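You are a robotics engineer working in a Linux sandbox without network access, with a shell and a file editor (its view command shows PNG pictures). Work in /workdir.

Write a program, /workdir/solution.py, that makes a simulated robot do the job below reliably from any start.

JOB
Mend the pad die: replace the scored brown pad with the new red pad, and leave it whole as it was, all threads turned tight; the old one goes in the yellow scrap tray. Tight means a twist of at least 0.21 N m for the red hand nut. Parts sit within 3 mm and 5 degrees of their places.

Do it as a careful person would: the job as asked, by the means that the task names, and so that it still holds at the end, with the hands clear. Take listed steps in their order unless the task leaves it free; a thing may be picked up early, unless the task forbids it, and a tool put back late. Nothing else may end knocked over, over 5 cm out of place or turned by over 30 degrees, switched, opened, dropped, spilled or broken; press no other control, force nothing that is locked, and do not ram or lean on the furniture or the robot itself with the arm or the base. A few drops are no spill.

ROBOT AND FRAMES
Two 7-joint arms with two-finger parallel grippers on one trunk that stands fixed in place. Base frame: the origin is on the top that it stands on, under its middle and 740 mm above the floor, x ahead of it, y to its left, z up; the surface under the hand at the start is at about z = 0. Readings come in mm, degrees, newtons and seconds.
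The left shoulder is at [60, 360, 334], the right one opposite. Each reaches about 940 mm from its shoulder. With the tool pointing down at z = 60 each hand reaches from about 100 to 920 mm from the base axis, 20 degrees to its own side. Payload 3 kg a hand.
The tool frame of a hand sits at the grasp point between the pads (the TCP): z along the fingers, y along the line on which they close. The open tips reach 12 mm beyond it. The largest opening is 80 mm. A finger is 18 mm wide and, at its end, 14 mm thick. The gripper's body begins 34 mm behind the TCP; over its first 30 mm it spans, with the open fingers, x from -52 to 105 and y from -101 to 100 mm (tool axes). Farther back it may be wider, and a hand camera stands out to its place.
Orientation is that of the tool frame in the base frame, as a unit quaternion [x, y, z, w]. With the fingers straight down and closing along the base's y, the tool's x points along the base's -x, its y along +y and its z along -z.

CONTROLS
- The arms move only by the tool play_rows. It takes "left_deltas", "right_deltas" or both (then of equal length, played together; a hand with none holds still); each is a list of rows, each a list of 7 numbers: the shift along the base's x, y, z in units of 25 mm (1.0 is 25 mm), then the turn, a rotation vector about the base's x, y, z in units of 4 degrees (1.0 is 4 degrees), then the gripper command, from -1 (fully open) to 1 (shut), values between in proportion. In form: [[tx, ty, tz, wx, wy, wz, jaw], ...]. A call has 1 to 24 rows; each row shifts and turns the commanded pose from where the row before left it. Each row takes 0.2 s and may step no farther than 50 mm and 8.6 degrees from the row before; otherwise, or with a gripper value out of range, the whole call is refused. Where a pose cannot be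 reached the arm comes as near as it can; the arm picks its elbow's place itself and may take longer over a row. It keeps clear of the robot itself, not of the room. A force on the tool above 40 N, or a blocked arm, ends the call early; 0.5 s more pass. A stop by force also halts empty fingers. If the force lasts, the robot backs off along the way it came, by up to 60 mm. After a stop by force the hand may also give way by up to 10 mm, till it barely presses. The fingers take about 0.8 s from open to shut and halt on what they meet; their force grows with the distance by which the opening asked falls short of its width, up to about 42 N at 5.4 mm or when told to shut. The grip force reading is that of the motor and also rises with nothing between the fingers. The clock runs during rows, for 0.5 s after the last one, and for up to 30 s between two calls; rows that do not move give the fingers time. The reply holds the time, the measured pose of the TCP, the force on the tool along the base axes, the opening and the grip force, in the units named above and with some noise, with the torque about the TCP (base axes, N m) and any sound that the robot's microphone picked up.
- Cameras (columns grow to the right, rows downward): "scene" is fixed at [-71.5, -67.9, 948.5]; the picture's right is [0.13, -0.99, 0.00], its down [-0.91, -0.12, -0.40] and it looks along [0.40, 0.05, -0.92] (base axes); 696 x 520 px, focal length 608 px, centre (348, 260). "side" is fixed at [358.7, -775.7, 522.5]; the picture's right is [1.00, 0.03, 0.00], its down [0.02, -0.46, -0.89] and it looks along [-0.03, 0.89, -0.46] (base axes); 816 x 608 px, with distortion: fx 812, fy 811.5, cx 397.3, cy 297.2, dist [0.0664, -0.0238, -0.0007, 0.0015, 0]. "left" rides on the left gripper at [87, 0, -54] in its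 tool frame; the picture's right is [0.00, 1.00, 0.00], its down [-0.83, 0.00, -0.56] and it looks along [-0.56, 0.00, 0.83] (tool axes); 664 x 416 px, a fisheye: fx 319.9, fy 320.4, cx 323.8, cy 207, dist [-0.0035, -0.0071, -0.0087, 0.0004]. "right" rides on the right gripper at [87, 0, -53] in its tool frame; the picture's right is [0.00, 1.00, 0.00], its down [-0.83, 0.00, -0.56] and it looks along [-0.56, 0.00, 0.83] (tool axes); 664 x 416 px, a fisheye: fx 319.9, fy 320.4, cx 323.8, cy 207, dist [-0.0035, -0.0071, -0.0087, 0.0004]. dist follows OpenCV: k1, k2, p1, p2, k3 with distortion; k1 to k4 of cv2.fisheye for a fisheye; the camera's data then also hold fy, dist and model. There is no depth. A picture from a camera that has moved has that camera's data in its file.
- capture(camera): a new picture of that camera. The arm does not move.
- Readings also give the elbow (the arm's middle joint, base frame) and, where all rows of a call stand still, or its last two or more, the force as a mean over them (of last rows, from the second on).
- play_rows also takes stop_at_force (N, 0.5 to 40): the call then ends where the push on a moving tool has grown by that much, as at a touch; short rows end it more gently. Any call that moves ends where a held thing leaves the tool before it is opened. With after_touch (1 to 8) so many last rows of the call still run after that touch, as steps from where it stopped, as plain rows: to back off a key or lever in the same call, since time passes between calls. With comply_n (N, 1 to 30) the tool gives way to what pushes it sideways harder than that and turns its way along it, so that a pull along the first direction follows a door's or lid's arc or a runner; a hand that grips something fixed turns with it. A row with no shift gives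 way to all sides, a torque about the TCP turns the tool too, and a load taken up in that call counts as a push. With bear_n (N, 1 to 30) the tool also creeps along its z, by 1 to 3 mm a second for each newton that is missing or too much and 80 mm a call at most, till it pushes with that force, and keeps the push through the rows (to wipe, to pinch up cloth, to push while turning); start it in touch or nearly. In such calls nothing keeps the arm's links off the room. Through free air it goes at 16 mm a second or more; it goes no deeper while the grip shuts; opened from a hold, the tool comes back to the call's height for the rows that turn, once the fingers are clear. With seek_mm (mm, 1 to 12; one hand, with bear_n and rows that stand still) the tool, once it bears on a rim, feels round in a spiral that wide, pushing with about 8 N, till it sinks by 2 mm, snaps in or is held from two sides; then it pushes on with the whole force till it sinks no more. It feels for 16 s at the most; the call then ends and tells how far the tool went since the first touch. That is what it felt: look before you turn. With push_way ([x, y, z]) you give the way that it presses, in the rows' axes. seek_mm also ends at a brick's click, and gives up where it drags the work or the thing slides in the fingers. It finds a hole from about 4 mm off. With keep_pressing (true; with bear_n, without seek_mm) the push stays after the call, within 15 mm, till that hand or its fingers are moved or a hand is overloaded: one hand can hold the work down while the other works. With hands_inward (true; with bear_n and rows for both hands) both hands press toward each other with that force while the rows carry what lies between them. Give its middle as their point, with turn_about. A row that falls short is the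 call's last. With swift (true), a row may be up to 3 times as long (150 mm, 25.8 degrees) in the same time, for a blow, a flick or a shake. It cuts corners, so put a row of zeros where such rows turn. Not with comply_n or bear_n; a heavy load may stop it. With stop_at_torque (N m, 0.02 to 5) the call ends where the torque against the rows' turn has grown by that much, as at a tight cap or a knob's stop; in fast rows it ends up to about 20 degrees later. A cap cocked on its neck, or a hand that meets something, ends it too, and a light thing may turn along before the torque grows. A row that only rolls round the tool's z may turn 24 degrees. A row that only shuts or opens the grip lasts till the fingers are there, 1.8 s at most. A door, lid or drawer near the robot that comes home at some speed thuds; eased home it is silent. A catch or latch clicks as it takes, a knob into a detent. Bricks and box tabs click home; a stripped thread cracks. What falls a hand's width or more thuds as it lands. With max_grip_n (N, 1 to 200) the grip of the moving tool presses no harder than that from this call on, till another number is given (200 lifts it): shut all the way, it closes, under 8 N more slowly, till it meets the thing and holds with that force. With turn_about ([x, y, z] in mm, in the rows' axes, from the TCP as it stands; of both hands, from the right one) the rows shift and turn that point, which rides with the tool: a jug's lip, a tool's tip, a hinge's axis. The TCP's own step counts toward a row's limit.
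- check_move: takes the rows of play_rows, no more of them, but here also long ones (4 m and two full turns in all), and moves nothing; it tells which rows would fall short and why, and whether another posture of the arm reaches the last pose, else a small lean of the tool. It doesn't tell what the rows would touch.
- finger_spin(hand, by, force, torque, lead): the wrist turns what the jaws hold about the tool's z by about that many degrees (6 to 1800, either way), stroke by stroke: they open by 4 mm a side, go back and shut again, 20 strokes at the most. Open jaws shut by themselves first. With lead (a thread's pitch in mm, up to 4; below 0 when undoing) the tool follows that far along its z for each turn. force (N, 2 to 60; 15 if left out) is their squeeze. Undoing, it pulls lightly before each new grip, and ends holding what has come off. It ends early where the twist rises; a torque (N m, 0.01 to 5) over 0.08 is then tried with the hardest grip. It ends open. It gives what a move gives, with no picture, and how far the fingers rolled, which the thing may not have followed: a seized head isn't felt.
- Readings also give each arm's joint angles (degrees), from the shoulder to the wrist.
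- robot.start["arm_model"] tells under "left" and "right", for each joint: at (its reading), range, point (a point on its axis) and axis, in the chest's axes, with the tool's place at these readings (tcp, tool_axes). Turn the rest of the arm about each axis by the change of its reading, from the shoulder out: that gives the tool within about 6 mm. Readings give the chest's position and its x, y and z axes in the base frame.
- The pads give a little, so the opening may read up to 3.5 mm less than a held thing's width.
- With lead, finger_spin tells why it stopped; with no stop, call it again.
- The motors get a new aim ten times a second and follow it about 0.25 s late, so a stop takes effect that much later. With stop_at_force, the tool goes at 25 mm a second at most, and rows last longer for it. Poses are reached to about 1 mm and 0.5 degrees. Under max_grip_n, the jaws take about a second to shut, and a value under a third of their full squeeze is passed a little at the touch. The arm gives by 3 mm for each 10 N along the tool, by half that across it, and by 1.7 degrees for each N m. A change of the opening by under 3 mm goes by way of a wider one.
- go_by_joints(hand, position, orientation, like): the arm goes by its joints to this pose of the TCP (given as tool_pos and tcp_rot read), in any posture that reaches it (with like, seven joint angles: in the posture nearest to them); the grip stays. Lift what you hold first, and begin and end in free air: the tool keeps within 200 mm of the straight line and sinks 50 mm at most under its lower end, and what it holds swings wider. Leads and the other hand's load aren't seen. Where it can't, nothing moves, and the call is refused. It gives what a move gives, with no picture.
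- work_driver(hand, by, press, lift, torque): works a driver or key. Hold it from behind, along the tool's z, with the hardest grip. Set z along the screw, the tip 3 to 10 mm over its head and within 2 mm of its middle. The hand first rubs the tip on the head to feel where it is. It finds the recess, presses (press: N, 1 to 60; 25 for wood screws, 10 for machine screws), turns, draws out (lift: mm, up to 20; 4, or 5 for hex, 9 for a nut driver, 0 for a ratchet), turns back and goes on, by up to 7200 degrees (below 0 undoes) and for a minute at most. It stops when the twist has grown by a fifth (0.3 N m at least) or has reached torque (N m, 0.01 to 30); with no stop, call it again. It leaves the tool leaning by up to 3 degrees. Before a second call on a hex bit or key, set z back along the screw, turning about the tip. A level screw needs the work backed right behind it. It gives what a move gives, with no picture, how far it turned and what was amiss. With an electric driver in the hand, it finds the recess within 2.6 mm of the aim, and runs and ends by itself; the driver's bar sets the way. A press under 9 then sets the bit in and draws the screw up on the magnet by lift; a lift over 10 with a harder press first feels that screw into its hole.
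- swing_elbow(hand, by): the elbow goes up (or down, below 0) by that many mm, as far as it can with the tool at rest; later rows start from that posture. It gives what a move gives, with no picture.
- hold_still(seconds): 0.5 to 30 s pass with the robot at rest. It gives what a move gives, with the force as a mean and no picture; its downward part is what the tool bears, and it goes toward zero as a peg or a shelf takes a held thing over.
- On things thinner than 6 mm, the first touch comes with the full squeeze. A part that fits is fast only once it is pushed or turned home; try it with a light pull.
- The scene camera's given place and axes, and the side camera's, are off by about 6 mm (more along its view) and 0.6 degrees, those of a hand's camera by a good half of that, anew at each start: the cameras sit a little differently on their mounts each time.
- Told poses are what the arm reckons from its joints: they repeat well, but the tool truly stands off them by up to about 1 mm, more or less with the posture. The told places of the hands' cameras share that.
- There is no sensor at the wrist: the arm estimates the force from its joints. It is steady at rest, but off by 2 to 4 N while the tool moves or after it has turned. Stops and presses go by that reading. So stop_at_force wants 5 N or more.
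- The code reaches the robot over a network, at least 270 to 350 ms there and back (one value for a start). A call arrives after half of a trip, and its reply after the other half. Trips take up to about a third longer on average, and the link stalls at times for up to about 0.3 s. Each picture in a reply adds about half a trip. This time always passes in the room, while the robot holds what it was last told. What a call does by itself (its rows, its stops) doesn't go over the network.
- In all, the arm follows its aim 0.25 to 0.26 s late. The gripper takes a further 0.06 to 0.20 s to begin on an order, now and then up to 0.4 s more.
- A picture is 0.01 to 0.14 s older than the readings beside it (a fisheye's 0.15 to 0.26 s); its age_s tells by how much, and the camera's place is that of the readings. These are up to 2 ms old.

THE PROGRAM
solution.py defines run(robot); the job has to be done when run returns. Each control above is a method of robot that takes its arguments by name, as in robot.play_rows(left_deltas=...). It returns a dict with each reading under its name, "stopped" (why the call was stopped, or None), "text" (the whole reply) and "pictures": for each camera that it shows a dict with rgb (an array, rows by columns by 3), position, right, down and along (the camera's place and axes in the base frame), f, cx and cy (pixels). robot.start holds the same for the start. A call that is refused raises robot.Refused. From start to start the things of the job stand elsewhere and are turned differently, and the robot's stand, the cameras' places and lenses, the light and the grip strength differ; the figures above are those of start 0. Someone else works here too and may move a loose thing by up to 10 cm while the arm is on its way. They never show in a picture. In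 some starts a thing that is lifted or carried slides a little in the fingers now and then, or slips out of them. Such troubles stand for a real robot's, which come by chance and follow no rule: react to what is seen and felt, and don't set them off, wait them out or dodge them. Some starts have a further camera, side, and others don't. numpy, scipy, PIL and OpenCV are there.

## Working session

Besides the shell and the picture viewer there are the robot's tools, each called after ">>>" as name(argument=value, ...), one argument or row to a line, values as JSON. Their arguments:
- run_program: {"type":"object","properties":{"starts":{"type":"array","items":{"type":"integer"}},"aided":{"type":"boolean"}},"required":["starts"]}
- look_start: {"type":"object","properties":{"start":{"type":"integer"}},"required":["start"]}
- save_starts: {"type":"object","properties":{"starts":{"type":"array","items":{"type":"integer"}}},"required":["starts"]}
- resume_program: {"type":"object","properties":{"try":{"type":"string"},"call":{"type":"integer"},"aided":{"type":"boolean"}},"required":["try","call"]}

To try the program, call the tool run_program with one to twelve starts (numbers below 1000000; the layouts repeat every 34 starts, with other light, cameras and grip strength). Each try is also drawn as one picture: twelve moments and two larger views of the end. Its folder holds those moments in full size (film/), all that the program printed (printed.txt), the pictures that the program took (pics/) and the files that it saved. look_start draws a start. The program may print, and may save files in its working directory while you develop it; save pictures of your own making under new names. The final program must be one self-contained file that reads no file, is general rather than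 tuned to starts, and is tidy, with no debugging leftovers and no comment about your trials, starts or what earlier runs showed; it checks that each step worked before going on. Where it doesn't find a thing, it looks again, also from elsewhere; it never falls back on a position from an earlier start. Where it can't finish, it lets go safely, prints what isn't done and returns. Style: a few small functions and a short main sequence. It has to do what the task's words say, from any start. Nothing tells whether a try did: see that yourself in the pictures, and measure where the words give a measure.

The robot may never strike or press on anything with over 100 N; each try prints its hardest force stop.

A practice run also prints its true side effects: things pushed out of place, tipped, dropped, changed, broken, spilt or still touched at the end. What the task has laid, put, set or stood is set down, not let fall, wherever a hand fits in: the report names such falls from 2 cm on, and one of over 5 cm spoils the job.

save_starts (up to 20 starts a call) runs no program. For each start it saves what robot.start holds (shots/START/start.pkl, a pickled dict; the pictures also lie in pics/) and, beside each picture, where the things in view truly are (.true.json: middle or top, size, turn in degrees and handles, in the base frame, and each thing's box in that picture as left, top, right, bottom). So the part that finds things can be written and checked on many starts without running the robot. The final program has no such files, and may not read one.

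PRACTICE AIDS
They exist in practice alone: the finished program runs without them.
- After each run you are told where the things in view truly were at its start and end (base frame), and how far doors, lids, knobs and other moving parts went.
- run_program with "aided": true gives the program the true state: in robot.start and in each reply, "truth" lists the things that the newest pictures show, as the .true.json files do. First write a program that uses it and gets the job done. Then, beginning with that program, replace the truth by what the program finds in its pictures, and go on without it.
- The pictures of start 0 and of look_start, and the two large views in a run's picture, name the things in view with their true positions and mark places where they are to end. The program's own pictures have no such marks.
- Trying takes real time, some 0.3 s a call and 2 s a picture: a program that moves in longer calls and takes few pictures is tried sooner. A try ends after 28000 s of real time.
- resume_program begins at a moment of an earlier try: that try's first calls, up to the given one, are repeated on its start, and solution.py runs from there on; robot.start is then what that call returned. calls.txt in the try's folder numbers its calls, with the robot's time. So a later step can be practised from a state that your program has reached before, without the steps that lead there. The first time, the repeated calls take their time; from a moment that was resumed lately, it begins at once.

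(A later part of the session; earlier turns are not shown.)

```bash
cd /workdir && cat src/d_arm.py src/c_vision.py
```

```text
# ---------------------------------------------------------------- an arm

SAFE_HEIGHT = 310       # a hand up here is over everything on the table
LOOK_HEIGHT = 60        # of a hand over its grasp when it looks at a part
LIFT = 40               # of a held part over its place
WRIST = np.array([0, 0, -207])


class Trouble(Exception):
    """A step did not work out."""


class Arm:
    """One arm: its readings, what it holds, and its simple moves."""

    def __init__(self, robot, side):
        self.robot, self.side, self.sign = robot, side, 1 if side == "left" else -1
        self.shoulder = np.array(robot.start["arm_model"][side]["point"][0][:2])
        self.rest = pose(*self.shoulder + (450, 0), 500) @ FINGERS_DOWN
        self.gate = self.over((330, -110 * self.sign, SAFE_HEIGHT + 20))
        self.offset = np.zeros(3)           # from its told places to those that both arms share
        self.jaw = -1
        self.load = self.grasp = None       # the part held, and the tool's pose in its frame
        self.read(robot.start)
        self.mounting = inv(self.tool) @ camera_pose(robot.start["pictures"][side])

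    def read(self, reply):
        self.tool = pose(*reply[f"{self.side}_tool_pos"] + self.offset)
        self.tool[:3, :3] = Rotation.from_quat(reply[f"{self.side}_tcp_rot"]).as_matrix()
        self.opening = reply[f"{self.side}_opening"]
        self.joints = reply[f"{self.side}_joint angles"]
        if self.load:
            self.load.at = self.tool @ inv(self.grasp)

    def view(self):
        picture = self.robot.capture(camera=self.side)["pictures"][self.side]
        hand = hand_shape(round(self.opening)), self.tool
        return View(picture, self.tool @ self.mounting, [hand])

    def wrist(self, at):
        """For a tool pose: the wrist's reach, its turn from mid-range, and the unwrapped yaw."""
        x, y = transform(at, WRIST)[:2] - self.shoulder
        middle = np.degrees(np.arctan2(y, x)) - 45 * self.sign
        turn = wrapped(yaw_of(at) - middle)
        return np.hypot(x, y), turn, middle + turn

    def strain(self, at):
        """How ill a tool pose suits the arm: worst with the elbow out or the wrist low."""
        reach, turn, yaw = self.wrist(at)
        outward, low = self.sign * (yaw - turn) + 75, norm(at[:2, 3] - self.shoulder) - reach - 70
        return ((reach - 550) / 130) ** 4 + (turn / 80) ** 4 + max(outward, low, 0)

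    def over(self, point, turn=0):
        """The tool pointing down at a point, the wrist turned so far from mid-range."""
        return pose(*point, turn - self.wrist(pose(*point) @ FINGERS_DOWN)[1]) @ FINGERS_DOWN

    def way(self, start, end, **pace):
        """Poses that lead from one pose to another; wide turns are made in front of the robot."""
        corners = [start, end]
        if norm(difference(start, end)[1]) > 20:
            corners[1:1] = [moved(at, (190 - at[0, 3], 0, 0)) for at in corners if at[0, 3] < 75]
        return [at for pair in zip(corners, corners[1:]) for at in self.arc(*pair, **pace)]

    def arc(self, start, end, step=36, swing=8):
        """Poses on an arc round the shoulder, turning the way round that the wrist allows.

        A short cut would fold the arm and swing its elbow back.
        """
        yaw, end_yaw = self.wrist(start)[2], self.wrist(end)[2]
        here, there = (complex(*at[:2, 3] - self.shoulder) for at in (start, end))
        start, end = moved(start, turn=(0, 0, -yaw)), moved(end, turn=(0, 0, -end_yaw))
        shift, lean = difference(start, end)
        length = np.hypot(max(abs(here), abs(there)) * abs(np.log(there / here)), shift[2])
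        count = int(max(length / step, (abs(end_yaw - yaw) + norm(lean)) / swing)) + 1
        poses = []
        for k in np.linspace(0, 1, count + 1)[1:]:
            arc = here * (there / here) ** k - here
            at = moved(start, (arc.real, arc.imag, shift[2] * k), lean * k)
            poses.append(moved(at, turn=(0, 0, yaw + (end_yaw - yaw) * k)))
        return poses

    def rows(self, corners, **pace):
        """The rows through some poses, with a short halt at each."""
        poses = [self.tool]
        for corner in corners:
            poses += self.way(poses[-1], corner, **pace) + [corner]
        return self.rows_along(poses[1:])

    def straight_rows(self, end):
        shift, turn = difference(self.tool, end)
        shares = np.linspace(0, 1, 21)[1:]
        return self.rows_along([moved(self.tool, shift * k, turn * k) for k in shares])

    def rows_along(self, poses):
        poses = [moved(at, at[:3, 3].round(1) - at[:3, 3]) for at in [self.tool] + poses]
        return [[*(shift / 25).tolist(), *(turn / 4).tolist(), self.jaw]
                for shift, turn in map(difference, poses, poses[1:])]

    def can_reach(self, *corners):
        if self.wrist(corners[-1])[0] < 280 or abs(self.wrist(corners[-1])[1]) > 150:
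            return False
        rows = [row for row in self.rows(corners, step=120, swing=60) if norm(row[:6]) > 1e-3]
        return not rows or "fall short" not in self.robot.check_move(
            **{f"{self.side}_deltas": rows})["text"]

    def play(self, rows, **options):
        """Play rows; True if one of the options ended them early."""
        for k in range(0, len(rows), 24):
            reply = self.robot.play_rows(**{f"{self.side}_deltas": rows[k:k + 24]}, **options)
            self.read(reply)
            stopped = reply["stopped"] or ""
            if self.load and ("left the tool" in stopped or self.opening < 4):
                part, self.load = self.load, None
                part.lose()
                raise Trouble(f"the {part.name} left the fingers")
            if "out of reach" in reply["text"] if options else stopped:
                raise Trouble(f"the {self.side} arm stopped short: {stopped or 'out of reach'}")
            if stopped:
                return True
        return False

    def go(self, *corners):
        for route in corners, corners[-1:]:
            self.play(self.rows(route, step=24 if self.load else 44))
            if near(self.tool, corners[-1], 5, 3):
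                return
        raise Trouble(f"the {self.side} arm stopped short")

    def posture(self, at):
        """Rough joint angles for a tool pose, with the elbow straight up."""
        x, y = transform(at, WRIST)[:2] - self.shoulder
        bearing = np.degrees(np.arctan2(y, x))
        wrist = Rotation.from_matrix((inv(pose(yaw=bearing, pitch=107)) @ at)[:3, :3])
        swivel, bend, spin = wrist.as_euler("ZYZ", degrees=True) * (-self.sign, 1, -self.sign)
        return np.array([-self.sign * bearing, -8, 0, 115, swivel, bend, wrapped(spin + 45) - 45])

    def swing_to(self, at):
        """Go by the joints between poses high over the table."""
        self.read(self.robot.go_by_joints(
            hand=self.side, position=at[:3, 3].tolist(), like=self.posture(at).tolist(),
            orientation=Rotation.from_matrix(at[:3, :3]).as_quat().tolist()))
        if not near(self.tool, at, 10, 5):
            raise Trouble(f"the {self.side} arm stopped short")

    def feel_to(self, at):
        """Move slowly and stop at a touch; True if there was one."""
        return self.play(self.rows([at], step=4), stop_at_force=6)

    def set_jaws(self, opening):
        self.jaw = 1 - min(opening, 80) / 40
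        self.play([[0] * 6 + [self.jaw]] * 2)

    def release(self, opening):
        """Open the fingers and draw them up."""
        self.load = None
        self.set_jaws(opening)
        self.go(raised(self.tool, LOOK_HEIGHT))

    def roll(self, angle, rise=0, **options):
        """Turn quickly about the upright tool's own axis."""
        count = int(abs(angle) / 23) + 1
        row = [0, 0, rise / count / 25, 0, 0, angle / count / 4, self.jaw]
        return self.play([[0] * 6 + [self.jaw]] + [row] * count, **options)


# ---------------------------------------------------------------- pictures

LYING = (20, 20, 0, 0, 0, 30)       # how a part on a level surface can be off
ANYHOW = (10, 10, 10, 20, 20, 30)   # how a part that has fallen can be off
CLEAR_EDGE = 0.3                    # the contrast of the leaflet's foot when most of it is seen


class View:
    """One white-balanced picture, its camera, and the shapes known to be in the way."""

    def __init__(self, picture, at=None, screens=()):
        self.at = camera_pose(picture) if at is None else at
        self.screens, self.ignored = list(screens), []
        self.focal = np.array([picture["f"], picture.get("fy", picture["f"])])
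        self.middle = np.array([picture["cx"], picture["cy"]]) - 0.5
        self.fisheye = picture.get("model") == "fisheye"
        dist = list(picture.get("dist", [0] * 5))
        self.radial = [1] + (dist if self.fisheye else [dist[0], dist[1], dist[4]])
        rgb = cv2.GaussianBlur(np.asarray(picture["rgb"], np.float32), (0, 0), 0.7)
        grey = rgb[(rgb.mean(2) > 0.5 * rgb.mean()) & (rgb.min(2) > 0.5 * rgb.max(2))]
        self.rgb = rgb / np.median(grey / grey.mean(1, keepdims=True), axis=0) / np.median(grey)
        self.hsv = cv2.cvtColor(self.rgb, cv2.COLOR_RGB2HSV)
        self.masks = {}

    def stretch(self, radius):
        return np.polynomial.polynomial.polyval(np.minimum(radius, 1.5) ** 2, self.radial)

    def project(self, points, at=None):
        points = transform(inv(self.at if at is None else at), points)
        across = norm(points[..., :2], axis=-1, keepdims=True) + 1e-9
        angle = np.arctan2(across, points[..., 2:])
        radius = angle if self.fisheye else np.tan(np.minimum(angle, 1.4))
        return self.middle + self.focal * points[..., :2] / across * radius * self.stretch(radius)

    def rays(self, pixels):
        flat = (pixels - self.middle) / self.focal
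        radius = seen = norm(flat, axis=-1, keepdims=True) + 1e-9
        for _ in range(5):
            radius = seen / self.stretch(radius)
        angle = radius if self.fisheye else np.arctan(radius)
        return np.concatenate([flat / seen * np.sin(angle), np.cos(angle)], -1) @ self.at[:3, :3].T

    def on_plane(self, pixels, z):
        rays = self.rays(pixels)
        return self.at[:3, 3] + rays * (z - self.at[2, 3]) / np.minimum(rays[..., 2:], -1e-3)

    def ignoring(self, placed):
        """The same view without the pixels of some (shape, pose) pairs."""
        view = copy.copy(self)
        view.ignored = placed
        return view

    def covers(self, pixels):
        inside = np.all((pixels > 1) & (pixels < np.array(self.rgb.shape[1::-1]) - 2), axis=-1)
        inside &= norm((pixels - self.middle) / self.focal, axis=-1) < 1.0
        return inside & np.isinf(self.depth(self.ignored, pixels))

    def depth(self, placed, pixels):
        """The distance to the nearest of some (shape, pose) pairs at each pixel."""
        rays, depth = self.rays(pixels), np.full(pixels.shape[:-1], np.inf)
        for shape, at in placed:
            depth = np.minimum(depth, shape.depth(at, self.at[:3, 3], rays))
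        return depth

    def shows(self, points, others, pixels=None):
        pixels = self.project(points) if pixels is None else pixels
        distance = norm(points - self.at[:3, 3], axis=-1)
        return self.covers(pixels) & (self.depth(self.screens + others, pixels) > distance - 2)

    def mask(self, colour):
        """One for the pixels that have this colour, also under glare, and zero elsewhere."""
        if colour not in self.masks:
            hue, saturation, value = cv2.split(self.hsv)
            low, high, least, most = colour
            chroma = saturation * value * ((hue - low) % 360 < high - low) * (saturation <= most)
            full = (saturation > least) & (chroma > 0.06)
            glaring = full | (saturation > 0.18) & (chroma > 0.12)
            self.masks[colour] = np.maximum(full, cv2.erode(np.float32(glaring), np.ones((5, 5))))
        return self.masks[colour]

    def greys(self):
        """The brightness of each pixel; not a number where it is coloured or shows the robot."""
        pixels = np.indices(self.rgb.shape[1::-1]).T
        grey = self.covers(pixels) & (self.hsv[..., 1] < 0.3)
        return np.where(grey & np.isinf(self.depth(self.screens, pixels)), self.rgb.min(2), np.nan)

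    def blobs(self, colour):
        """The pixels of each patch of a colour."""
        mask = self.mask(colour).astype(np.uint8)
        mask = cv2.morphologyEx(mask, cv2.MORPH_CLOSE, np.ones((3, 3)))
        mask = cv2.morphologyEx(mask, cv2.MORPH_OPEN, np.ones((3, 3)))
        count, labels, stats, _ = cv2.connectedComponentsWithStats(mask)
        return [np.argwhere(labels == k)[:, ::-1].astype(float)
                for k in range(1, count) if stats[k, cv2.CC_STAT_AREA] > 30]


def camera_pose(picture):
    at = np.eye(4)
    at[:3] = np.column_stack([picture[key] for key in ("right", "down", "along", "position")])
    return at


def sample(image, pixels):
    flat = pixels.reshape(1, -1, 2).astype(np.float32)
    if not flat.size:
        return np.zeros(pixels.shape[:-1] + image.shape[2:])
    values = [cv2.remap(image, flat[:, k:k + 30000], None, cv2.INTER_LINEAR)[0]
              for k in range(0, flat.shape[1], 30000)]
    return np.concatenate(values).reshape(pixels.shape[:-1] + image.shape[2:])


def outline(view, shape, at, others):
    """The shape's points on its visible outline, their pixels and the outward normals there."""
    points = transform(at, shape.points)
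    pixels = view.project(points)
    normals = (view.project(transform(at, shape.points + 0.2 * shape.tangents)) - pixels)[:, ::-1]
    normals *= (1, -1) / (norm(normals, axis=1, keepdims=True) + 1e-9)
    probes = pixels + np.array([-0.2, 0.2, -3, 3])[:, None, None] * normals
    hit = np.isfinite(view.depth([(shape, at)], probes))
    keep = np.flatnonzero((hit[0] != hit[1]) & (hit[2] == hit[0]) & (hit[3] == hit[1]))
    keep = keep[view.shows(points[keep], others, probes[2:, keep]).all(0)]
    return shape.points[keep], pixels[keep], np.where(hit[0, :, None], normals, -normals)[keep]


def match_outline(view, kind, at, others, reach):
    """Pair outline points with the nearest border of the part's colour within reach pixels."""
    points, pixels, normals = outline(view, kind.shape, at, others)
    steps = np.arange(-reach - 4, reach + 5)
    lines = pixels[:, None] + steps[:, None] * normals[:, None]
    inside = sample(view.mask(kind.colour), lines)
    drop = (inside[:, 1:-7] + inside[:, 2:-6] + inside[:, 3:-5]
            - inside[:, 5:-3] - inside[:, 6:-2] - inside[:, 7:-1])
    drop = np.where(drop > 2, drop + 5 - 0.05 * abs(steps[4:-4]), 0)
    keep = np.flatnonzero(drop.max(1) > 0)
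    window = drop.argmax(1)[keep, None] + np.arange(9)
    rgb = sample(view.rgb, lines[keep[:, None], window])
    change = np.einsum("nkc,nc->nk", np.diff(rgb - rgb.mean(2, keepdims=True), axis=1),
                       rgb[:, 7] - rgb[:, 1])
    weight = np.maximum(change, 0) ** 2 * np.hanning(10)[1:-1] + 1e-15
    offset = ((steps[window[:, 1:]] - 0.5) * weight).sum(1) / weight.sum(1)
    return points[keep], pixels[keep] + offset[:, None] * normals[keep], normals[keep]


def misfit(view, match, at, camera=None):
    points, pixels, normals = match
    return ((view.project(transform(at, points), camera) - pixels) * normals).sum(1)


def reaches(view, at, doubt):
    """Narrowing search widths, in pixels, for a part whose place is in doubt by so much."""
    pixels = doubt * view.focal[0] / norm(at[:3, 3] - view.at[:3, 3])
    return [max(3, round(pixels * share)) for share in (1, 0.5, 0.22, 0)]


def fit(views, kind, start, others, freedom, steps, axes=np.eye(3)):
    """Move a part from its start pose until its outline lies on the borders in the pictures.

    freedom holds the likely shifts along, and turns about, the given axes;
    steps holds the search width of each round.
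    """
    free = np.flatnonzero(freedom)

    def posed(values):
        change = np.zeros(6)
        change[free] = values * np.array(freedom)[free]
        return moved(start, axes @ change[:3], axes @ change[3:])

    def errors(values):
        at = posed(values)
        return np.concatenate([misfit(view, match, at) for view, match in matches] + [values])

    values = np.zeros(len(free))
    for reach in steps:
        guess = posed(values)
        matches = [(view, match_outline(view, kind, guess, others, reach)) for view in views]
        values = least_squares(errors, values, loss="cauchy", f_scale=reach / 4, max_nfev=15).x
    return posed(values)


def overlap(view, kind, at, others):
    """From 0 to 1: how well the part, posed so, covers the patch of its colour.

    Stray colour counts less on other things, which may mirror the part.
    """
    corners = view.project(transform(at, kind.shape.points))
    low, high = corners.min(0), corners.max(0)
    rim = 0.2 * (high - low).min()
    pixels = np.stack(np.meshgrid(*np.linspace(low - rim, high + rim, 60).T), -1)
    pixels = pixels[view.covers(pixels)]
    own, other = view.depth([(kind.shape, at)], pixels), view.depth(view.screens + others, pixels)
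    expected = own < other + 1
    seen = sample(view.mask(kind.colour), pixels) > 0.5
    union = np.maximum(expected, seen * np.where(np.isinf(other), 1, 0.4))
    return (expected & seen).sum() / max(union.sum(), 60)


def footprint(view, blob, z):
    """The middle and direction of a patch if it lies at that height, and its length."""
    spots = view.on_plane(blob, z)[:, :2].astype(np.float32)
    (x, y), (length, width), yaw = cv2.minAreaRect(spots)
    return pose(x, y, yaw=yaw + 90 * (width > length)), max(length, width)


def patches(view, kind, others, least):
    """The patches of a part's colour that have at least this share of its length, largest first."""
    found, size = [], np.ptp(kind.shape.corners[:, 0])
    for blob in view.blobs(kind.colour):
        around = blob + 3 * np.array([(1, 1), (1, -1), (-1, 1), (-1, -1)])[:, None]
        blob = blob[view.covers(around).all(0)]
        if len(blob) > 30 and least < footprint(view, blob, 10)[1] / size < 2:
            middle = blob.mean(0)
            behind = view.depth([other for other in others if other[0] is LEAFLET], middle)
            if np.isinf(behind) or view.at[2, 3] + behind * view.rays(middle)[2] < 25:
                found.append(blob)
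    return sorted(found, key=len, reverse=True)


def search(view, kind, lying, others):
    """The best (overlap, pose) in one picture for a part at a known height and tilt."""
    best = 0, None
    for blob in patches(view, kind, others, 0.65):
        place = footprint(view, blob, lying[2, 3])[0]
        steps = reaches(view, place, 5 if kind is NUT else 14)
        for yaw in (0, 202.5 if kind is NUT else 180):
            at = fit([view], kind, place @ pose(yaw=yaw) @ lying, others, LYING, steps)
            if gap((kind.shape, raised(at, 1)), others) > -12:
                best = max(best, (overlap(view, kind, at, others), at), key=first)
    return best


def triangulate(sightings):
    """The point nearest to the lines of sight through some (view, patch) pairs."""
    rays = [view.rays(blob.mean(0)) for view, blob in sightings]
    across = [np.eye(3) - np.outer(ray, ray) for ray in rays]
    pulls = [matrix @ view.at[:3, 3] for matrix, (view, _) in zip(across, sightings)]
    return np.linalg.lstsq(sum(across), sum(pulls), rcond=None)[0]


def search_fallen(views, kind, rough, others):
    """The best (overlap, pose) of a part that may lie anyhow, from close pictures round it."""
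    sightings = []
    for view in views:
        blobs = [blob for blob in patches(view, kind, others, 0.2)
                 if norm(view.on_plane(blob, 10) - rough[:3, 3], axis=1).min() < 70]
        sightings += [(view, blob) for blob in blobs[:1]]
    if len(sightings) < 2:
        return 0, None
    middle = triangulate(sightings)
    view, blob = max(sightings, key=lambda sighting: len(sighting[1]))
    yaw, best = yaw_of(footprint(view, blob, middle[2])[0]), (0, None)
    steps = reaches(view, rough, 6 if kind is NUT else 18)
    for lie, turn in itertools.product(kind.lies, (0, 90, 180, 270)):
        free = pose(*middle, yaw + turn * (1.125 if kind is NUT else 1)) @ lie
        for start, freedom, bonus in (kind.shape.standing(free, 0), LYING, 0.02), (free, ANYHOW, 0):
            at = fit(views, kind, start, others, freedom, steps[:1] + steps)
            score = np.mean([overlap(view, kind, at, others) for view, _ in sightings])
            if transform(at, kind.shape.corners)[:, 2].min() > -2.5:
                best = max(best, (score + bonus, at), key=first)
    return best


def assembled(die, nut_yaws=(0, 0)):
    """(kind, pose, what may hide it) for each coloured part of the die as it is at first."""
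    parts = [(KEEPER, die @ KEEPER_SEAT), (OLD_PAD, die @ PAD_SEAT)]
    parts += [(NUT, die @ seat @ pose(yaw=yaw)) for seat, yaw in zip(NUT_SEATS, nut_yaws)]
    return [(kind, at, [(DIE_BASE, die)] + [(k.shape, a) for k, a in parts if a is not at])
            for kind, at in parts]


def search_die(view):
    """The best (overlap, pose) of the assembled die in one picture."""
    best = 0, None
    for blob in view.blobs(BLUE):
        die, length = footprint(view, blob, KEEPER_SEAT[2, 3])
        if 160 < length < 250:
            die = die @ pose(yaw=180 * (die[1, 0] > 0))
            for reach in (6, 3):
                kind, at, others = assembled(die)[0]
                die = fit([view], kind, at, others, LYING, [reach]) @ inv(KEEPER_SEAT)
            score = np.mean([overlap(view, *part) for part in assembled(die)])
            if score > best[0]:
                best = score, die
    return best


def search_leaflet(views, die):
    """(contrast, pose) of the leaflet's foot: a straight edge behind the die, white beyond."""
    best, images = (0, None), [view.greys() for view in views]
    grid = np.stack(np.meshgrid(np.arange(20, 400, 2.0), np.arange(-500, 500, 5.0), 0,
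                                indexing="ij"), -1)[:, :, 0]
    for yaw in np.arange(-30, 30.1, 1):
        frame = pose(*die[:2, 3], yaw=yaw)
        light = np.log([sample(image, view.project(transform(frame, grid))) + 0.02
                        for view, image in zip(views, images)])
        step = np.nan_to_num(np.fmax.reduce(light[:, 3:] - light[:, :-3]), nan=0.05)
        along = cv2.blur(np.clip(step, -0.3, 0.4), (84, 3), borderType=cv2.BORDER_CONSTANT)
        row, column = np.unravel_index(along.argmax(), along.shape)
        if along.max() > best[0]:
            best = along.max(), frame @ pose(*grid[row, column] + (3, 0, 0))
    return best


class TableMap:
    """Where the table has been seen to be free of things that are no part of the job."""

    CELL, CORNER = 5.0, np.array([-100, -600, 0])
    GRID = CORNER + CELL * np.stack(np.meshgrid(range(160), range(240), 0), -1)[:, :, 0]

    def __init__(self):
        self.distances = np.zeros(self.GRID.shape[:2], np.float32)

    def update(self, view, known):
        pixels, shown = view.project(self.GRID), view.shows(self.GRID, [])
        rgb = sample(cv2.GaussianBlur(view.rgb, (0, 0), 1.5), pixels) + 0.02
        contrast = cv2.morphologyEx(np.log(rgb.mean(2)), cv2.MORPH_GRADIENT, np.ones((3, 3)))
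        plain = (contrast < 0.2) & (rgb.min(2) > 0.75 * rgb.max(2))
        plain = np.where(shown, plain, self.distances > 0)
        _, labels = cv2.connectedComponents(np.uint8(plain), connectivity=4)
        bare = np.uint8(labels == np.bincount(labels[plain], minlength=1).argmax())
        explained = cv2.dilate(np.uint8(np.isfinite(view.depth(known, pixels))), np.ones((9, 9)))
        free = np.where(shown, explained | bare, self.distances > 0)
        free = cv2.morphologyEx(free, cv2.MORPH_CLOSE, np.ones((5, 5)))
        self.distances = self.CELL * cv2.distanceTransform(free, cv2.DIST_L2, 5)

    def room(self, points):
        """How near these points come to such things, seen from above."""
        return sample(self.distances, (points - self.CORNER)[:, :2] / self.CELL).min(initial=np.inf)
```

```bash
cd /workdir && ls runs/061_start295 runs/061_start295/film; ls runs/061_start295/pics | grep png | tr '\n' ' '; cat runs/061_start295/printed.txt; cat sheet.py; grep -n "left the\|thud" runs/061_start295/calls.txt | head; sed -n '1,3p' runs/061_start295/calls.txt | cut -c1-200; wc -l runs/061_start295/calls.txt
```

```text
runs/061_start295:
calls.txt
film
film.png
pics
printed.txt
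solution.py

runs/061_start295/film:
00_0s.png
01_48s.png
02_104s.png
03_170s.png
04_260s.png
05_392s.png
06_523s.png
07_603s.png
08_711s.png
09_836s.png
10_957s.png
11_1090s.png
000_left.png 000_right.png 000_scene.png 000_side.png 006_scene.png 010_left.png 012_left.png 015_left.png 018_left.png 025_right.png 028_right.png 030_right.png 033_right.png 037_scene.png 041_left.png 048_right.png 052_scene.png 059_left.png 061_left.png 114_left.png 118_left.png 124_left.png 127_scene.png 133_right.png 135_right.png 176_right.png 180_right.png 185_right.png 189_scene.png 194_left.png 196_left.png 204_scene.png 205_scene.png 209_right.png 212_right.png 215_right.png 219_right.png 227_left.png 229_left.png 237_scene.png 238_scene.png 242_right.png 245_right.png 248_right.png 251_right.png 260_left.png 262_left.png 269_scene.png 270_scene.png 274_right.png 277_right.png 280_right.png 283_right.png 289_left.png 294_right.png 297_right.png 300_right.png 304_right.png 307_right.png 312_left.png 318_right.png 323_left.png 328_right.png 332_scene.png 333_scene.png 337_right.png 340_right.png 343_right.png 346_right.png 352_left.png 357_right.png 360_right.png 363_right.png 366_right.png 369_right.png 375_left.png 380_right.png 385_left.png 391_right.png 394_scene.png 395_scene.png 399_right.png 402_right.png 405_right.png 408_right.png 413_left.png 419_right.png 422_right.png 425_right.png 428_right.png 431_right.png 439_left.png 445_scene.png 446_scene.png 450_right.png 453_right.png 456_right.png 459_right.png 464_left.png 469_right.png 473_right.png 476_right.png 479_right.png 482_right.png 487_left.png 492_right.png 498_left.png 503_right.png Trouble: the keeper plate left the fingers.
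Trouble: the fingers did not close rightly on the keeper plate.
Trouble: the fingers did not close rightly on the keeper plate.
Trouble: the keeper plate is nowhere to be seen.
Trouble: the keeper plate is nowhere to be seen.
Trouble: the keeper plate is nowhere to be seen.
Not done: take off the keeper plate; lay the brown pad in the tray; put in the red pad; put on the keeper plate; screw the right nut tight; screw the left nut tight; see that the brown pad is still in the tray
import sys,os
from PIL import Image, ImageDraw
names=sys.argv[1:]; W,H=520,390; n=min(3,len(names))
im=Image.new('RGB',(n*W,-(-len(names)//n)*H))
for k,f in enumerate(names):
    r,p=f.split(':'); p=Image.open(f'/workdir/runs/{r}/pics/{p}.png').convert('RGB'); p.thumbnail((W,H))
    p=p.point(lambda v:min(255,int(v*1.5))); ImageDraw.Draw(p).text((4,4),f,fill=(255,255,0)); im.paste(p,((k%n)*W,(k//n)*H))
if os.path.exists('/workdir/pics/a.png'): os.remove('/workdir/pics/a.png')
im.save('/workdir/pics/a.png')
1 1.3 s play_rows
2 2.9 s go_by_joints
3 4.1 s play_rows
452 runs/061_start295/calls.txt
```

```bash
cd /workdir && R=061_start295; python sheet.py $R:196_left $R:204_scene $R:209_right $R:212_right $R:227_left $R:229_left $R:242_right $R:260_left $R:262_left $R:274_right $R:277_right $R:280_right
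```

```text
(no output)
```

View /workdir/pics/a.png

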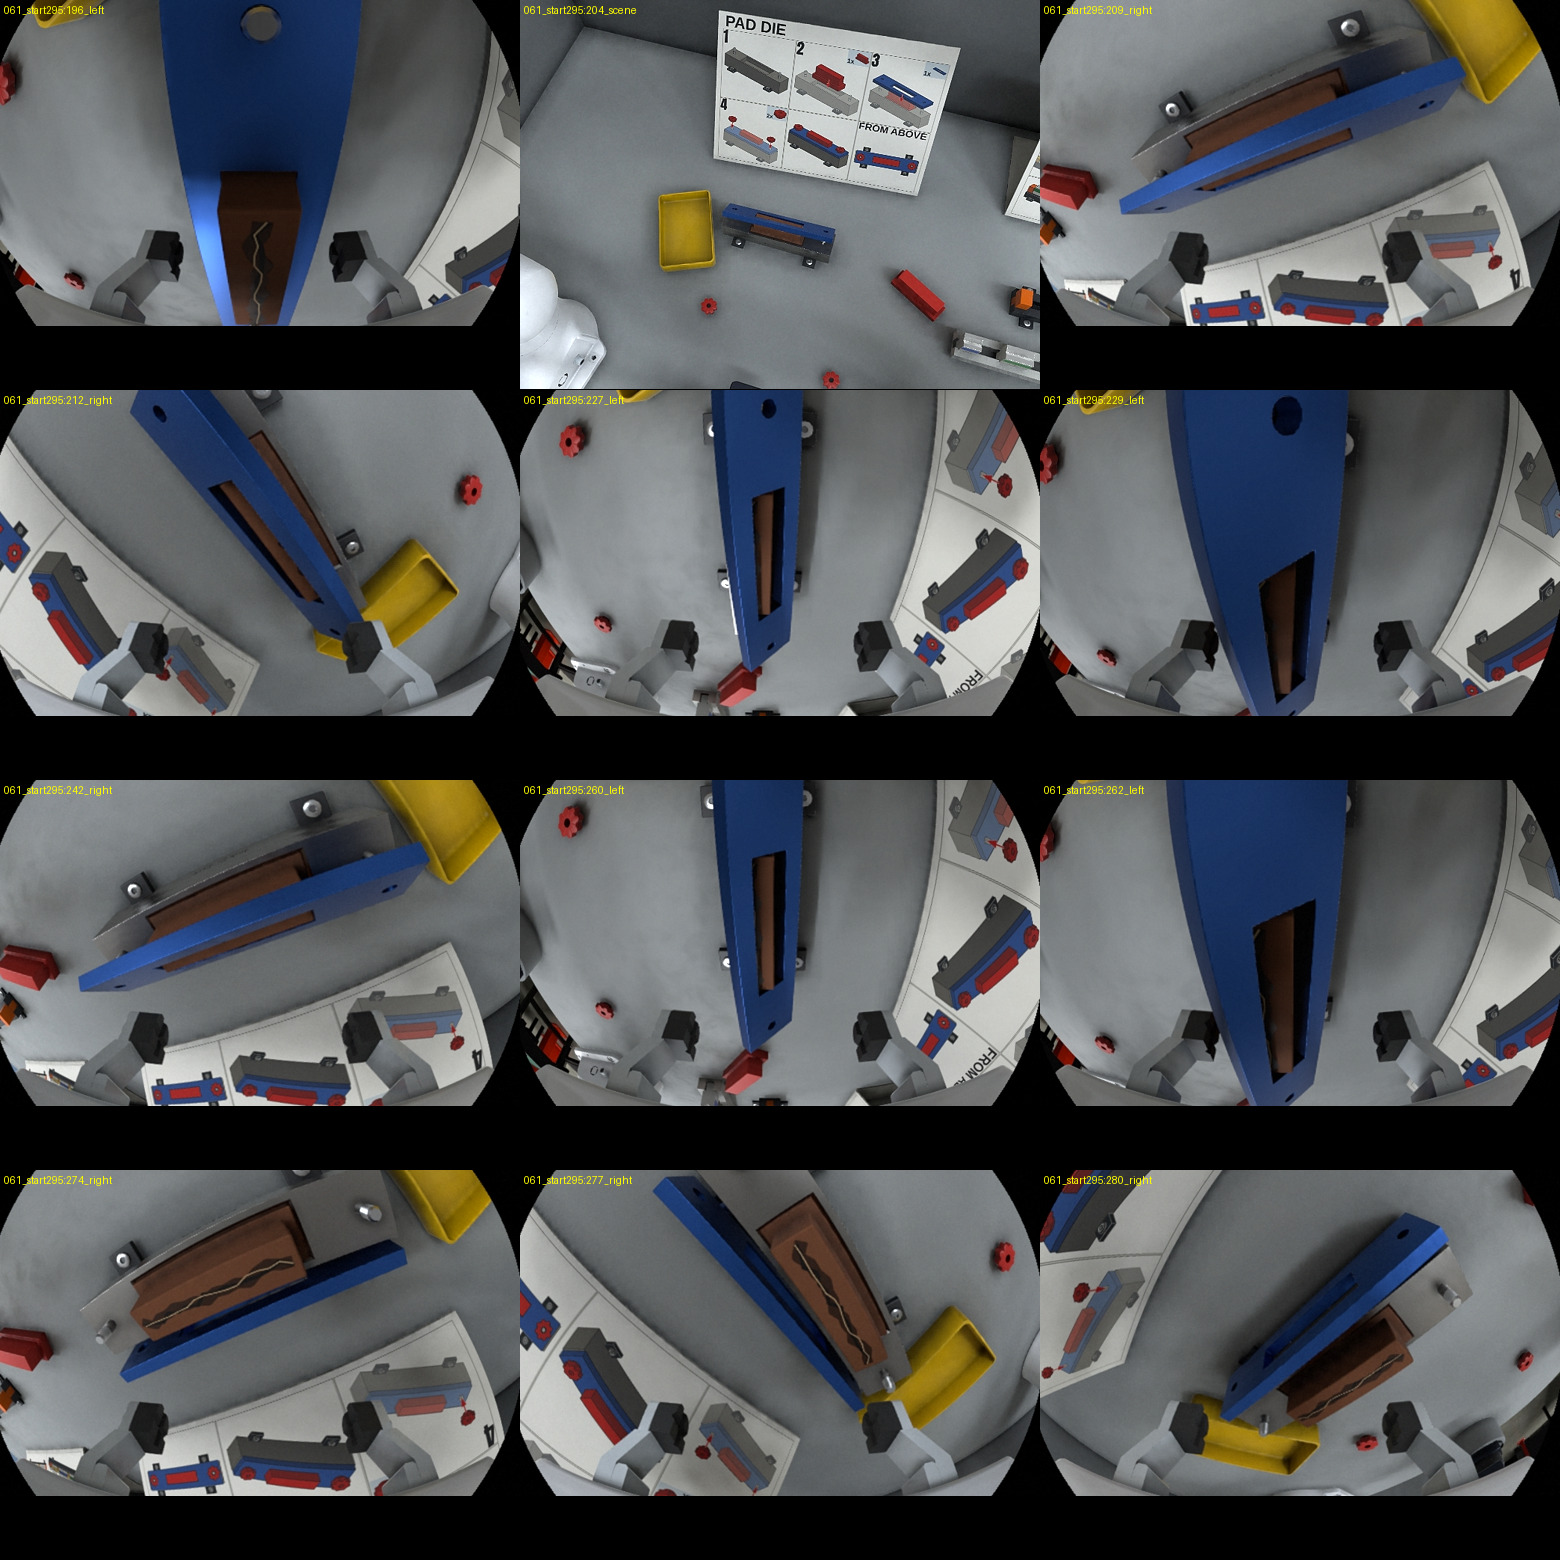

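```bash
cd /workdir && grep -n finger_spin runs/061_start287/calls.txt; ls runs/061_start287/pics | grep png | tr '\n' ' ' | cut -c600-; echo; cat runs/061_start287/printed.txt; grep -n finger_spin runs/061_start288/calls.txt; ls runs/061_start288/pics | grep png | tr '\n' ' ' | cut -c600-; echo; cat src/z_dev.py xb.py x5.py build.py lg.sh
```

```text
301:301 707.1 s finger_spin
356:356 848.1 s finger_spin
359:359 872.6 s finger_spin
361:361 896.0 s finger_spin
364:364 920.5 s finger_spin
463:463 1162.5 s finger_spin
ng 245_left.png 248_left.png 251_left.png 258_left.png 261_scene.png 266_right.png 272_right.png 276_right.png 278_right.png 282_right.png 285_right.png 290_right.png 293_scene.png 298_left.png 300_left.png 303_left.png 306_left.png 348_left.png 352_scene.png 357_right.png 359_right.png 362_right.png 365_right.png 418_scene.png 423_right.png 425_right.png 438_scene.png 443_right.png 445_right.png 475_right.png 478_right.png 518_right.png 521_scene.png 

Trouble: the left nut does not get tight.
Trouble: the right arm stopped short: stopped in row 8 (right hand): the force on the tool passed its limit at 40 N (the readings are from after the stop); the commanded pose is now the measured one.
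The die is mended.
327:327 762.8 s finger_spin
382:382 895.9 s finger_spin
g 245_left.png 251_left.png 254_scene.png 259_right.png 261_right.png 264_right.png 267_right.png 273_right.png 276_scene.png 281_left.png 283_left.png 286_left.png 289_left.png 295_left.png 298_left.png 306_scene.png 307_scene.png 311_left.png 314_left.png 317_left.png 320_left.png 328_left.png 330_left.png 333_left.png 336_left.png 376_left.png 379_scene.png 384_right.png 386_right.png 389_right.png 392_right.png 433_right.png 437_scene.png 



# ================= development hooks
import pickle as _pk, time as _time, os as _os, traceback as _tb
np.set_printoptions(suppress=True, precision=1, linewidth=200)
_LOG = open(globals().get('_LOGNAME', 'log.txt'), 'w'); _CALLS = []; _TRUTH = []
def _log(*a): print(*a, file=_LOG, flush=True)
_print = print
def print(*a, **k):
    _print(*a, **k)
    if 'file' not in k:
        _print('PRINT', *a, file=_LOG, flush=True)
        if str(a[0]).startswith('Trouble') and 'dropped' not in a[0]:
            _TROUBLES.append(a)
            if len(_TROUBLES) > globals().get('_MAXTROUBLE', 99): raise RuntimeError('troubles')
_TROUBLES = []
def _P(at): return 'None' if at is None else '%s y%.1f t%.1f' % (at[:3, 3].round(1), yaw_of(at), tilt_of(at))
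def _strip(r): return {**r, 'pictures': {c: {k: v for k, v in p.items() if k != 'rgb'} for c, p in r.get('pictures', {}).items()}}
_NAMES = {'keeper plate': 'keeper plate', 'scrap tray': 'yellow scrap tray', 'brown pad': 'scored brown pad', 'red pad': 'new red pad', 'left nut': 'red hand nut', 'right nut': 'red hand nut'}
def _true(part, at):
    c = [t for t in _TRUTH if t['name'] == _NAMES[part.name] and 'centre' in t]
    if not c: return ''
    if at is None: return ' TRUE ' + str([(t['centre'], t['yaw'], t['tilt']) for t in c])
    t = min(c, key=lambda t: norm(t['centre'] - at[:3, 3]))
    return ' ERR %s y%.1f truetilt %s' % ((at[:3, 3] - t['centre']).round(1), wrapped(yaw_of(at) - t['yaw'], part.kind.period), t['tilt'])
def _files(d): return [_os.path.abspath(d) + '/pics/' + f for f in sorted(_os.listdir(d + '/pics'), key=lambda f: int(f.split('_')[0])) if f.endswith('png') and not f.startswith('000')]
class _Proxy:
    def __init__(s, robot, replay=None, upto=0):
        s.r = robot; s.Refused = robot.Refused; s.dir = replay; s.upto = upto
        s.old = _pk.load(open(replay + '/calls.pkl', 'rb')) if replay else None
        if replay:
            for p, f in zip([p for c in s.old if c[0] == 'capture' for p in c[2]['pictures'].values() if 'file' not in p], _files(replay)): p['file'] = f
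        s.start = s.old[0][2] if replay else robot.start
        _CALLS.append(('start', {}, _strip(s.start)))
    def __getattr__(s, name):
        def call(**k):
            n = len(_CALLS); m = sum(not isinstance(c[2], str) for c in _CALLS)
            if s.old and m <= s.upto:
                nm, kk, r = s.old[n]
                assert nm == name, ('replay differs', n, nm, name)
                if isinstance(r, dict):
                    for c, p in r.get('pictures', {}).items():
                        p['rgb'] = cv2.imread(p['file'])[..., ::-1]
            else:
                try: r = getattr(s.r, name)(**k)
                except s.Refused as e: r = str(e)
            if isinstance(r, str):
                _CALLS.append((name, k, r)); _log(m, name, 'REFUSED', r); raise s.Refused(r)
            _CALLS.append((name, k, _strip(r)))
            if 'leant' in r.get('text', '') and name != 'check_move': _log(r['text']); raise RuntimeError(r['stopped'])
            if 'truth' in r: _TRUTH[:] = r['truth']
            sides = [k['hand']] if 'hand' in k else [x for x in ('left', 'right') if x + '_deltas' in k]
            if name == 'capture': _log(m, 'capture', k['camera']); _PIC[:] = ['%03d_%s' % (m, k['camera']), dict(_CALLS[-1][2]['pictures'][k['camera']], index=sum('file' not in p for c in _CALLS if c[0] == 'capture' for p in c[2]['pictures'].values()) - 1)]
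            elif name == 'check_move': _log(m, 'check', sides, r['text'][:200])
            else:
              for d in sides:
                R = (Rotation.from_quat(r[d + '_tcp_rot']) * Rotation.from_quat([0, 1, 0, 0])).as_euler('ZYX', degrees=True)
                extra = [l[:200] for l in r['text'].split('\n') if not l.startswith(('left_', 'right_', 't:', 'chest', 'right joints', 'left joints'))]
                _log(m, 't%.0f' % r['t'], name[:6], d[0], len(k.get(d + '_deltas', [])), {a: b for a, b in k.items() if not isinstance(b, (list, str))} or '', np.array(r[d + '_tool_pos']), R.round(1), 'o', r[d + '_opening'], 'F', np.array(r[d + '_contact_force']).round().astype(int), 'e', np.array(r[d + '_elbow'][:2]).round().astype(int), 'q', np.array(r[d + '_joint angles']).round().astype(int), extra or '')
            return r
        return call
def _wrap(owner, name, after=None, before=None):
    f = getattr(owner, name, None) if owner else globals().get(name)
    if f is None: return
    def g(*a, **k):
        if before: before(*a, **k)
        t = _time.process_time(); r = f(*a, **k); t = _time.process_time() - t
        if after: _log('     ', name, after(r, *a, **k), '(%.1fs)' % t)
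        return r
    setattr(owner, name, g) if owner else globals().__setitem__(name, g)
_PIC = []; _VISION = []
def _record(fn, b, p, v):
    a = [a for a in b.arms if a.side in _PIC[0]]
    _VISION.append(dict(fn=fn, file=_PIC[0], picture=_PIC[1], camera=v.at, part=p.name, parts={q.name: q.at for q in b.parts}, die=b.die, leaflet=b.leaflet, tool=a[0].tool if a else None, opening=a[0].opening if a else None, truth=list(_TRUTH)))
_wrap(Bench, 'seen_at', lambda r, b, p, v, *a, **k: '%s %s ov %.2f%s' % (p.name, _P(r), 0 if r is None else overlap(v.ignoring(b.lookalikes(p)), p.kind, r, b.placed(p)), _true(p, r)), lambda b, p, v, *a, **k: _record('seen', b, p, v))
_wrap(None, 'still_there', lambda r, b, p, v: '%s %s shown %.2f/%.2f' % (p.name, r, *[v.shows(transform(p.at, p.kind.shape.points), o).mean() for o in (b.placed(p), [])]))
_wrap(None, 'calibrate', lambda r, *a: 'corr %s %s die %s nuts %s' % (*difference(np.eye(4), r[0]), _P(r[1]), r[2]))
_wrap(None, 'search_leaflet', lambda r, *a: '%.2f %s' % (r[0], _P(r[1])))
_wrap(None, 'choose', lambda r, b, p, *a, **k: 'None' if r is None else '%s %s approach %s o%d goal %s' % (p.name, r.arm.side, _P(r.hold.approach @ FINGERS_DOWN), r.opening, _P(r.goal)))
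_wrap(None, 'check_hold', lambda r, b, a, v, *x: '%s in tool %s ov %.2f%s' % (a.load.name, _P(FINGERS_DOWN @ inv(a.grasp)), overlap(v.ignoring(b.lookalikes(a.load)), a.load.kind, a.load.at, b.placed(a.load)), _true(a.load, a.load.at)), lambda b, a, v, *x: _record('held', b, a.load, v))
def _seated(b, p, v):
    _record('seated', b, p, v); v = v.ignoring(b.lookalikes(p))
    _log('      seated', p.name, _P(p.at), 'ov', ['%.2f' % overlap(v, p.kind, raised(p.at, z), b.placed(p)) for z in (0, 3, 6)], _true(p, p.at))
_wrap(None, 'check_seated', None, _seated)
if globals().get('_CHECK'):
    _tighten = tighten
    def tighten(b, arm, nut):
        _tighten(b, arm, nut); seat = seat_under(b, nut); yaw = lambda: [(t['centre'], t['yaw']) for t in _TRUTH if t['name'] == 'red hand nut']
        _log('TWIST before', yaw()); arm.go(raised(arm.tool, -LOOK_HEIGHT)); regrip(arm, seat, 0, STROKE / 2)
        arm.read(arm.robot.finger_spin(hand=arm.side, by=360, force=25, torque=0.24, lead=PITCH)); arm.release(arm.opening); arm.view(); _log('TWIST after', yaw())
_HUNT = []
_wrap(Bench, 'hunt', lambda r, b, p: '%s %s%s' % (p.name, _P(r), _true(p, r)), lambda b, p: _HUNT.__setitem__(slice(None), [b, p]))
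_wrap(Bench, 'close_views', lambda r, *a: len(r), lambda *a: _HUNT.append(1))
_wrap(None, 'search_fallen', lambda r, *a: (_HUNT.pop(), _VISION.append(dict(fn='fallen', part=_HUNT[1].name, tool=None, count=len(a[0]), rough=a[2])), '%.2f %s' % (r[0], _P(r[1])) + _true(_HUNT[1], r[1]))[-1])
_view = Arm.view
def _view2(a):
    v = _view(a)
    if len(_HUNT) == 3: _record('close', *_HUNT[:2], v)
    return v
Arm.view = _view2
_travel = Bench.travel; _DROPPED = []; _STEP = []
def _travel2(b, arm, end):
    rng = np.random.default_rng(int(abs(b.die[0, 3]) * 1e6) % 100000 + len(_CALLS)) if b.die is not None else None
    if not arm.load or _STEP[0] in _DROPPED or rng.random() > globals().get('_DROP', 0): return _travel(b, arm, end)
    play = arm.play
    def play2(rows, **k):
        del arm.play; _DROPPED.append(_STEP[0]); n = rng.integers(0, max(len(rows) - 3, 1)); part = arm.load
        _log('!!!!! DROP', part.name, n, len(rows)); jaw = 1 - min(arm.opening + 25, 80) / 40
        arm.load = None; play(rows[:n] + [r[:6] + [jaw] for r in rows[n:n + 4]]); part.lose()
        raise Trouble('dropped ' + part.name)
    arm.play = play2
    return _travel(b, arm, end)
Bench.travel = _travel2
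_wrap(None, 'succeeds', None, lambda b, s, *t: _STEP.__setitem__(slice(None), [_STEPS[0]]))
_wrap(None, 'succeeds', lambda r, *a: r, lambda b, s, *t: _log('=====', s.__name__, [getattr(x, 'name', '') for x in t]))
_succeeds = succeeds; _STEPS = [0]
def succeeds(*a):
    _STEPS[0] += 1
    if _STEPS[0] > globals().get('_MAXSTEPS', 99): raise RuntimeError('enough')
    return _succeeds(*a)
_run = run
def run(robot):
    try: _run(_Proxy(robot, *globals().get('_REPLAY', ())))
    except RuntimeError as e: print('DEV STOP', e)
    except Exception: print(_tb.format_exc())
    finally:
        if '_LOGNAME' not in globals(): _pk.dump(_CALLS, open('calls.pkl', 'wb')); _pk.dump(_VISION, open('vision.pkl', 'wb'))
def xbench(robot, d, upto=None):
    """a bench as it was in run d at the last vision record before call upto"""
    robot.capture(camera='scene'); now = robot.hold_still(seconds=0.5); robot.start = _pk.load(open('/workdir/runs/%s/calls.pkl' % d, 'rb'))[0][2]
    b = Bench(robot); V = [r for r in _pk.load(open('/workdir/runs/%s/vision.pkl' % d, 'rb')) if 'parts' in r and int(r['file'][:3]) <= upto]
    for a in b.arms:
        r = [r for r in V if a.side in r['file']][-1]
        a.offset = r['tool'][:3, 3] - (camera_pose(r['picture']) @ inv(a.mounting))[:3, 3]
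        a.mounting = inv(r['tool']) @ r['camera']; a.read(now); a.jaw = max(1 - a.opening / 40, -1)
    r = [r for r in V if r['tool'] is None][-1]; b.scene_correction = r['camera'] @ inv(camera_pose(r['picture']))
    r = V[-1]; b.die, b.leaflet = r['die'], r['leaflet']
    for p in b.parts: p.at = r['parts'][p.name]
    _STEP[:] = [0]
    return b
def T(name): return [(t['centre'], t['yaw'], t['tilt']) for t in _TRUTH if name in t['name'] and 'centre' in t]
def run(robot):
    b = xbench(robot, _SRC, _UPTO); robot.capture(camera='scene')
    b.park(); robot.capture(camera='scene')
    for p, (c, yaw, _) in zip(b.nuts, sorted(T('nut'), key=lambda t: t[0][1])): p.at = pose(*c, yaw)
    find_loose_things(b)
    print(succeeds(b, install, b.keeper, KEEPER_SEAT)); b.park(); robot.capture(camera='scene')
"""python build.py [dev [NAME=expr ...]]   NAME: MAXSTEPS MAXTROUBLE REPLAY=(dir,upto)"""
import sys,glob,os
files=sorted(glob.glob('/workdir/src/[a-y]_*.py'))
s=''.join(open(f).read() for f in files)
if len(sys.argv)>1:
    s+='\n'+''.join('_%s\n'%a for a in sys.argv[2:] if '=' in a)
    s+=''.join(open(a).read() for a in sys.argv[2:] if '=' not in a)
    s+=open('/workdir/src/z_dev.py').read()
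open('/workdir/solution.py','w').write(s); compile(s,'s','exec'); print(len(s.split('\n')),'lines')
#!/bin/bash
# lg.sh run from-call count
awk -v n=$2 '($1+0>=n && $1 ~ /^[0-9]+$/){p=1} p' runs/$1/log.txt | grep -v -e ' check ' -e 'capture' -e search_leaflet -e go_by_ -e close_views | sed -e 's/ e \[.*q \[[^]]*\]//' -e 's/  */ /g' -e 's/play_r //' | cut -c1-200 | head -${3:-60}
```

```bash
cd /workdir && R=061_start287; S=061_start288; python sheet.py $R:359_right $R:362_right $R:365_right $R:418_scene $R:423_right $R:425_right $R:443_right $R:445_right $R:478_right $S:283_left $S:289_left $S:295_left; sed -n '325,395p' runs/$R/calls.txt | tr '\n' ';'; cat x4.py xb.py | head -40
```

```text
325 752.5 s play_rows;326 755.3 s play_rows;327 756.6 s play_rows;328 759.5 s play_rows;329 762.4 s play_rows;330 763.6 s play_rows;331 766.6 s play_rows;332 769.5 s play_rows;333 770.7 s play_rows;334 773.6 s play_rows;335 777.0 s play_rows;336 778.4 s play_rows;337 781.5 s play_rows;338 784.4 s play_rows;339 785.7 s play_rows;340 788.8 s play_rows;341 791.7 s play_rows;342 793.2 s play_rows;343 796.1 s play_rows;344 799.5 s play_rows;345 800.8 s play_rows;346 804.2 s play_rows;347 807.2 s play_rows;348 808.5 s play_rows;349 811.4 s play_rows;350 814.7 s play_rows;351 817.7 s play_rows;352 820.7 s play_rows;353 823.8 s play_rows;354 826.6 s play_rows;355 827.9 s play_rows;356 848.1 s finger_spin;357 851.1 s play_rows;358 852.4 s play_rows;359 872.6 s finger_spin;360 875.6 s play_rows;361 896.0 s finger_spin;362 898.9 s play_rows;363 900.2 s play_rows;364 920.5 s finger_spin;365 922.0 s play_rows;366 923.6 s play_rows;367 927.9 s play_rows;368 930.1 s go_by_joints;369 930.5 s capture;370 932.1 s check_move;371 932.4 s check_move;372 935.2 s go_by_joints;373 938.3 s play_rows;374 938.7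 s capture;375 943.3 s play_rows;376 943.7 s capture;377 945.7 s play_rows;378 947.0 s play_rows;379 950.0 s play_rows;380 953.0 s play_rows;381 956.1 s play_rows;382 959.1 s play_rows;383 960.5 s play_rows;384 963.5 s play_rows;385 965.1 s play_rows;386 966.5 s play_rows;387 969.4 s play_rows;388 972.7 s go_by_joints;389 973.1 s capture;390 974.6 s check_move;391 975.0 s check_move;392 978.5 s go_by_joints;393 981.6 s play_rows;394 982.3 s capture;395 986.6 s play_rows;def run(robot):
    b = xbench(robot, _SRC, _UPTO)
    part = [p for p in b.parts if p.name == _LOST][0]
    part.lose()
    b.table.update(b.without_arms(b.overview()), b.placed() + [(part.kind.shape, pose(*c, yaw)) for c, yaw, _ in T(_LOST)])
    print(succeeds(b, globals()[_DO], part)); b.park()
def xbench(robot, d, upto=None):
    """a bench as it was in run d at the last vision record before call upto"""
    robot.capture(camera='scene'); now = robot.hold_still(seconds=0.5); robot.start = _pk.load(open('/workdir/runs/%s/calls.pkl' % d, 'rb'))[0][2]
    b = Bench(robot); V = [r for r in _pk.load(open('/workdir/runs/%s/vision.pkl' % d, 'rb')) if 'parts' in r and int(r['file'][:3]) <= upto]
    for a in b.arms:
        r = [r for r in V if a.side in r['file']][-1]
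        a.offset = r['tool'][:3, 3] - (camera_pose(r['picture']) @ inv(a.mounting))[:3, 3]
        a.mounting = inv(r['tool']) @ r['camera']; a.read(now); a.jaw = max(1 - a.opening / 40, -1)
    r = [r for r in V if r['tool'] is None][-1]; b.scene_correction = r['camera'] @ inv(camera_pose(r['picture']))
    r = V[-1]; b.die, b.leaflet = r['die'], r['leaflet']
    for p in b.parts: p.at = r['parts'][p.name]
    _STEP[:] = [0]
    return b
def T(name): return [(t['centre'], t['yaw'], t['tilt']) for t in _TRUTH if name in t['name'] and 'centre' in t]
```

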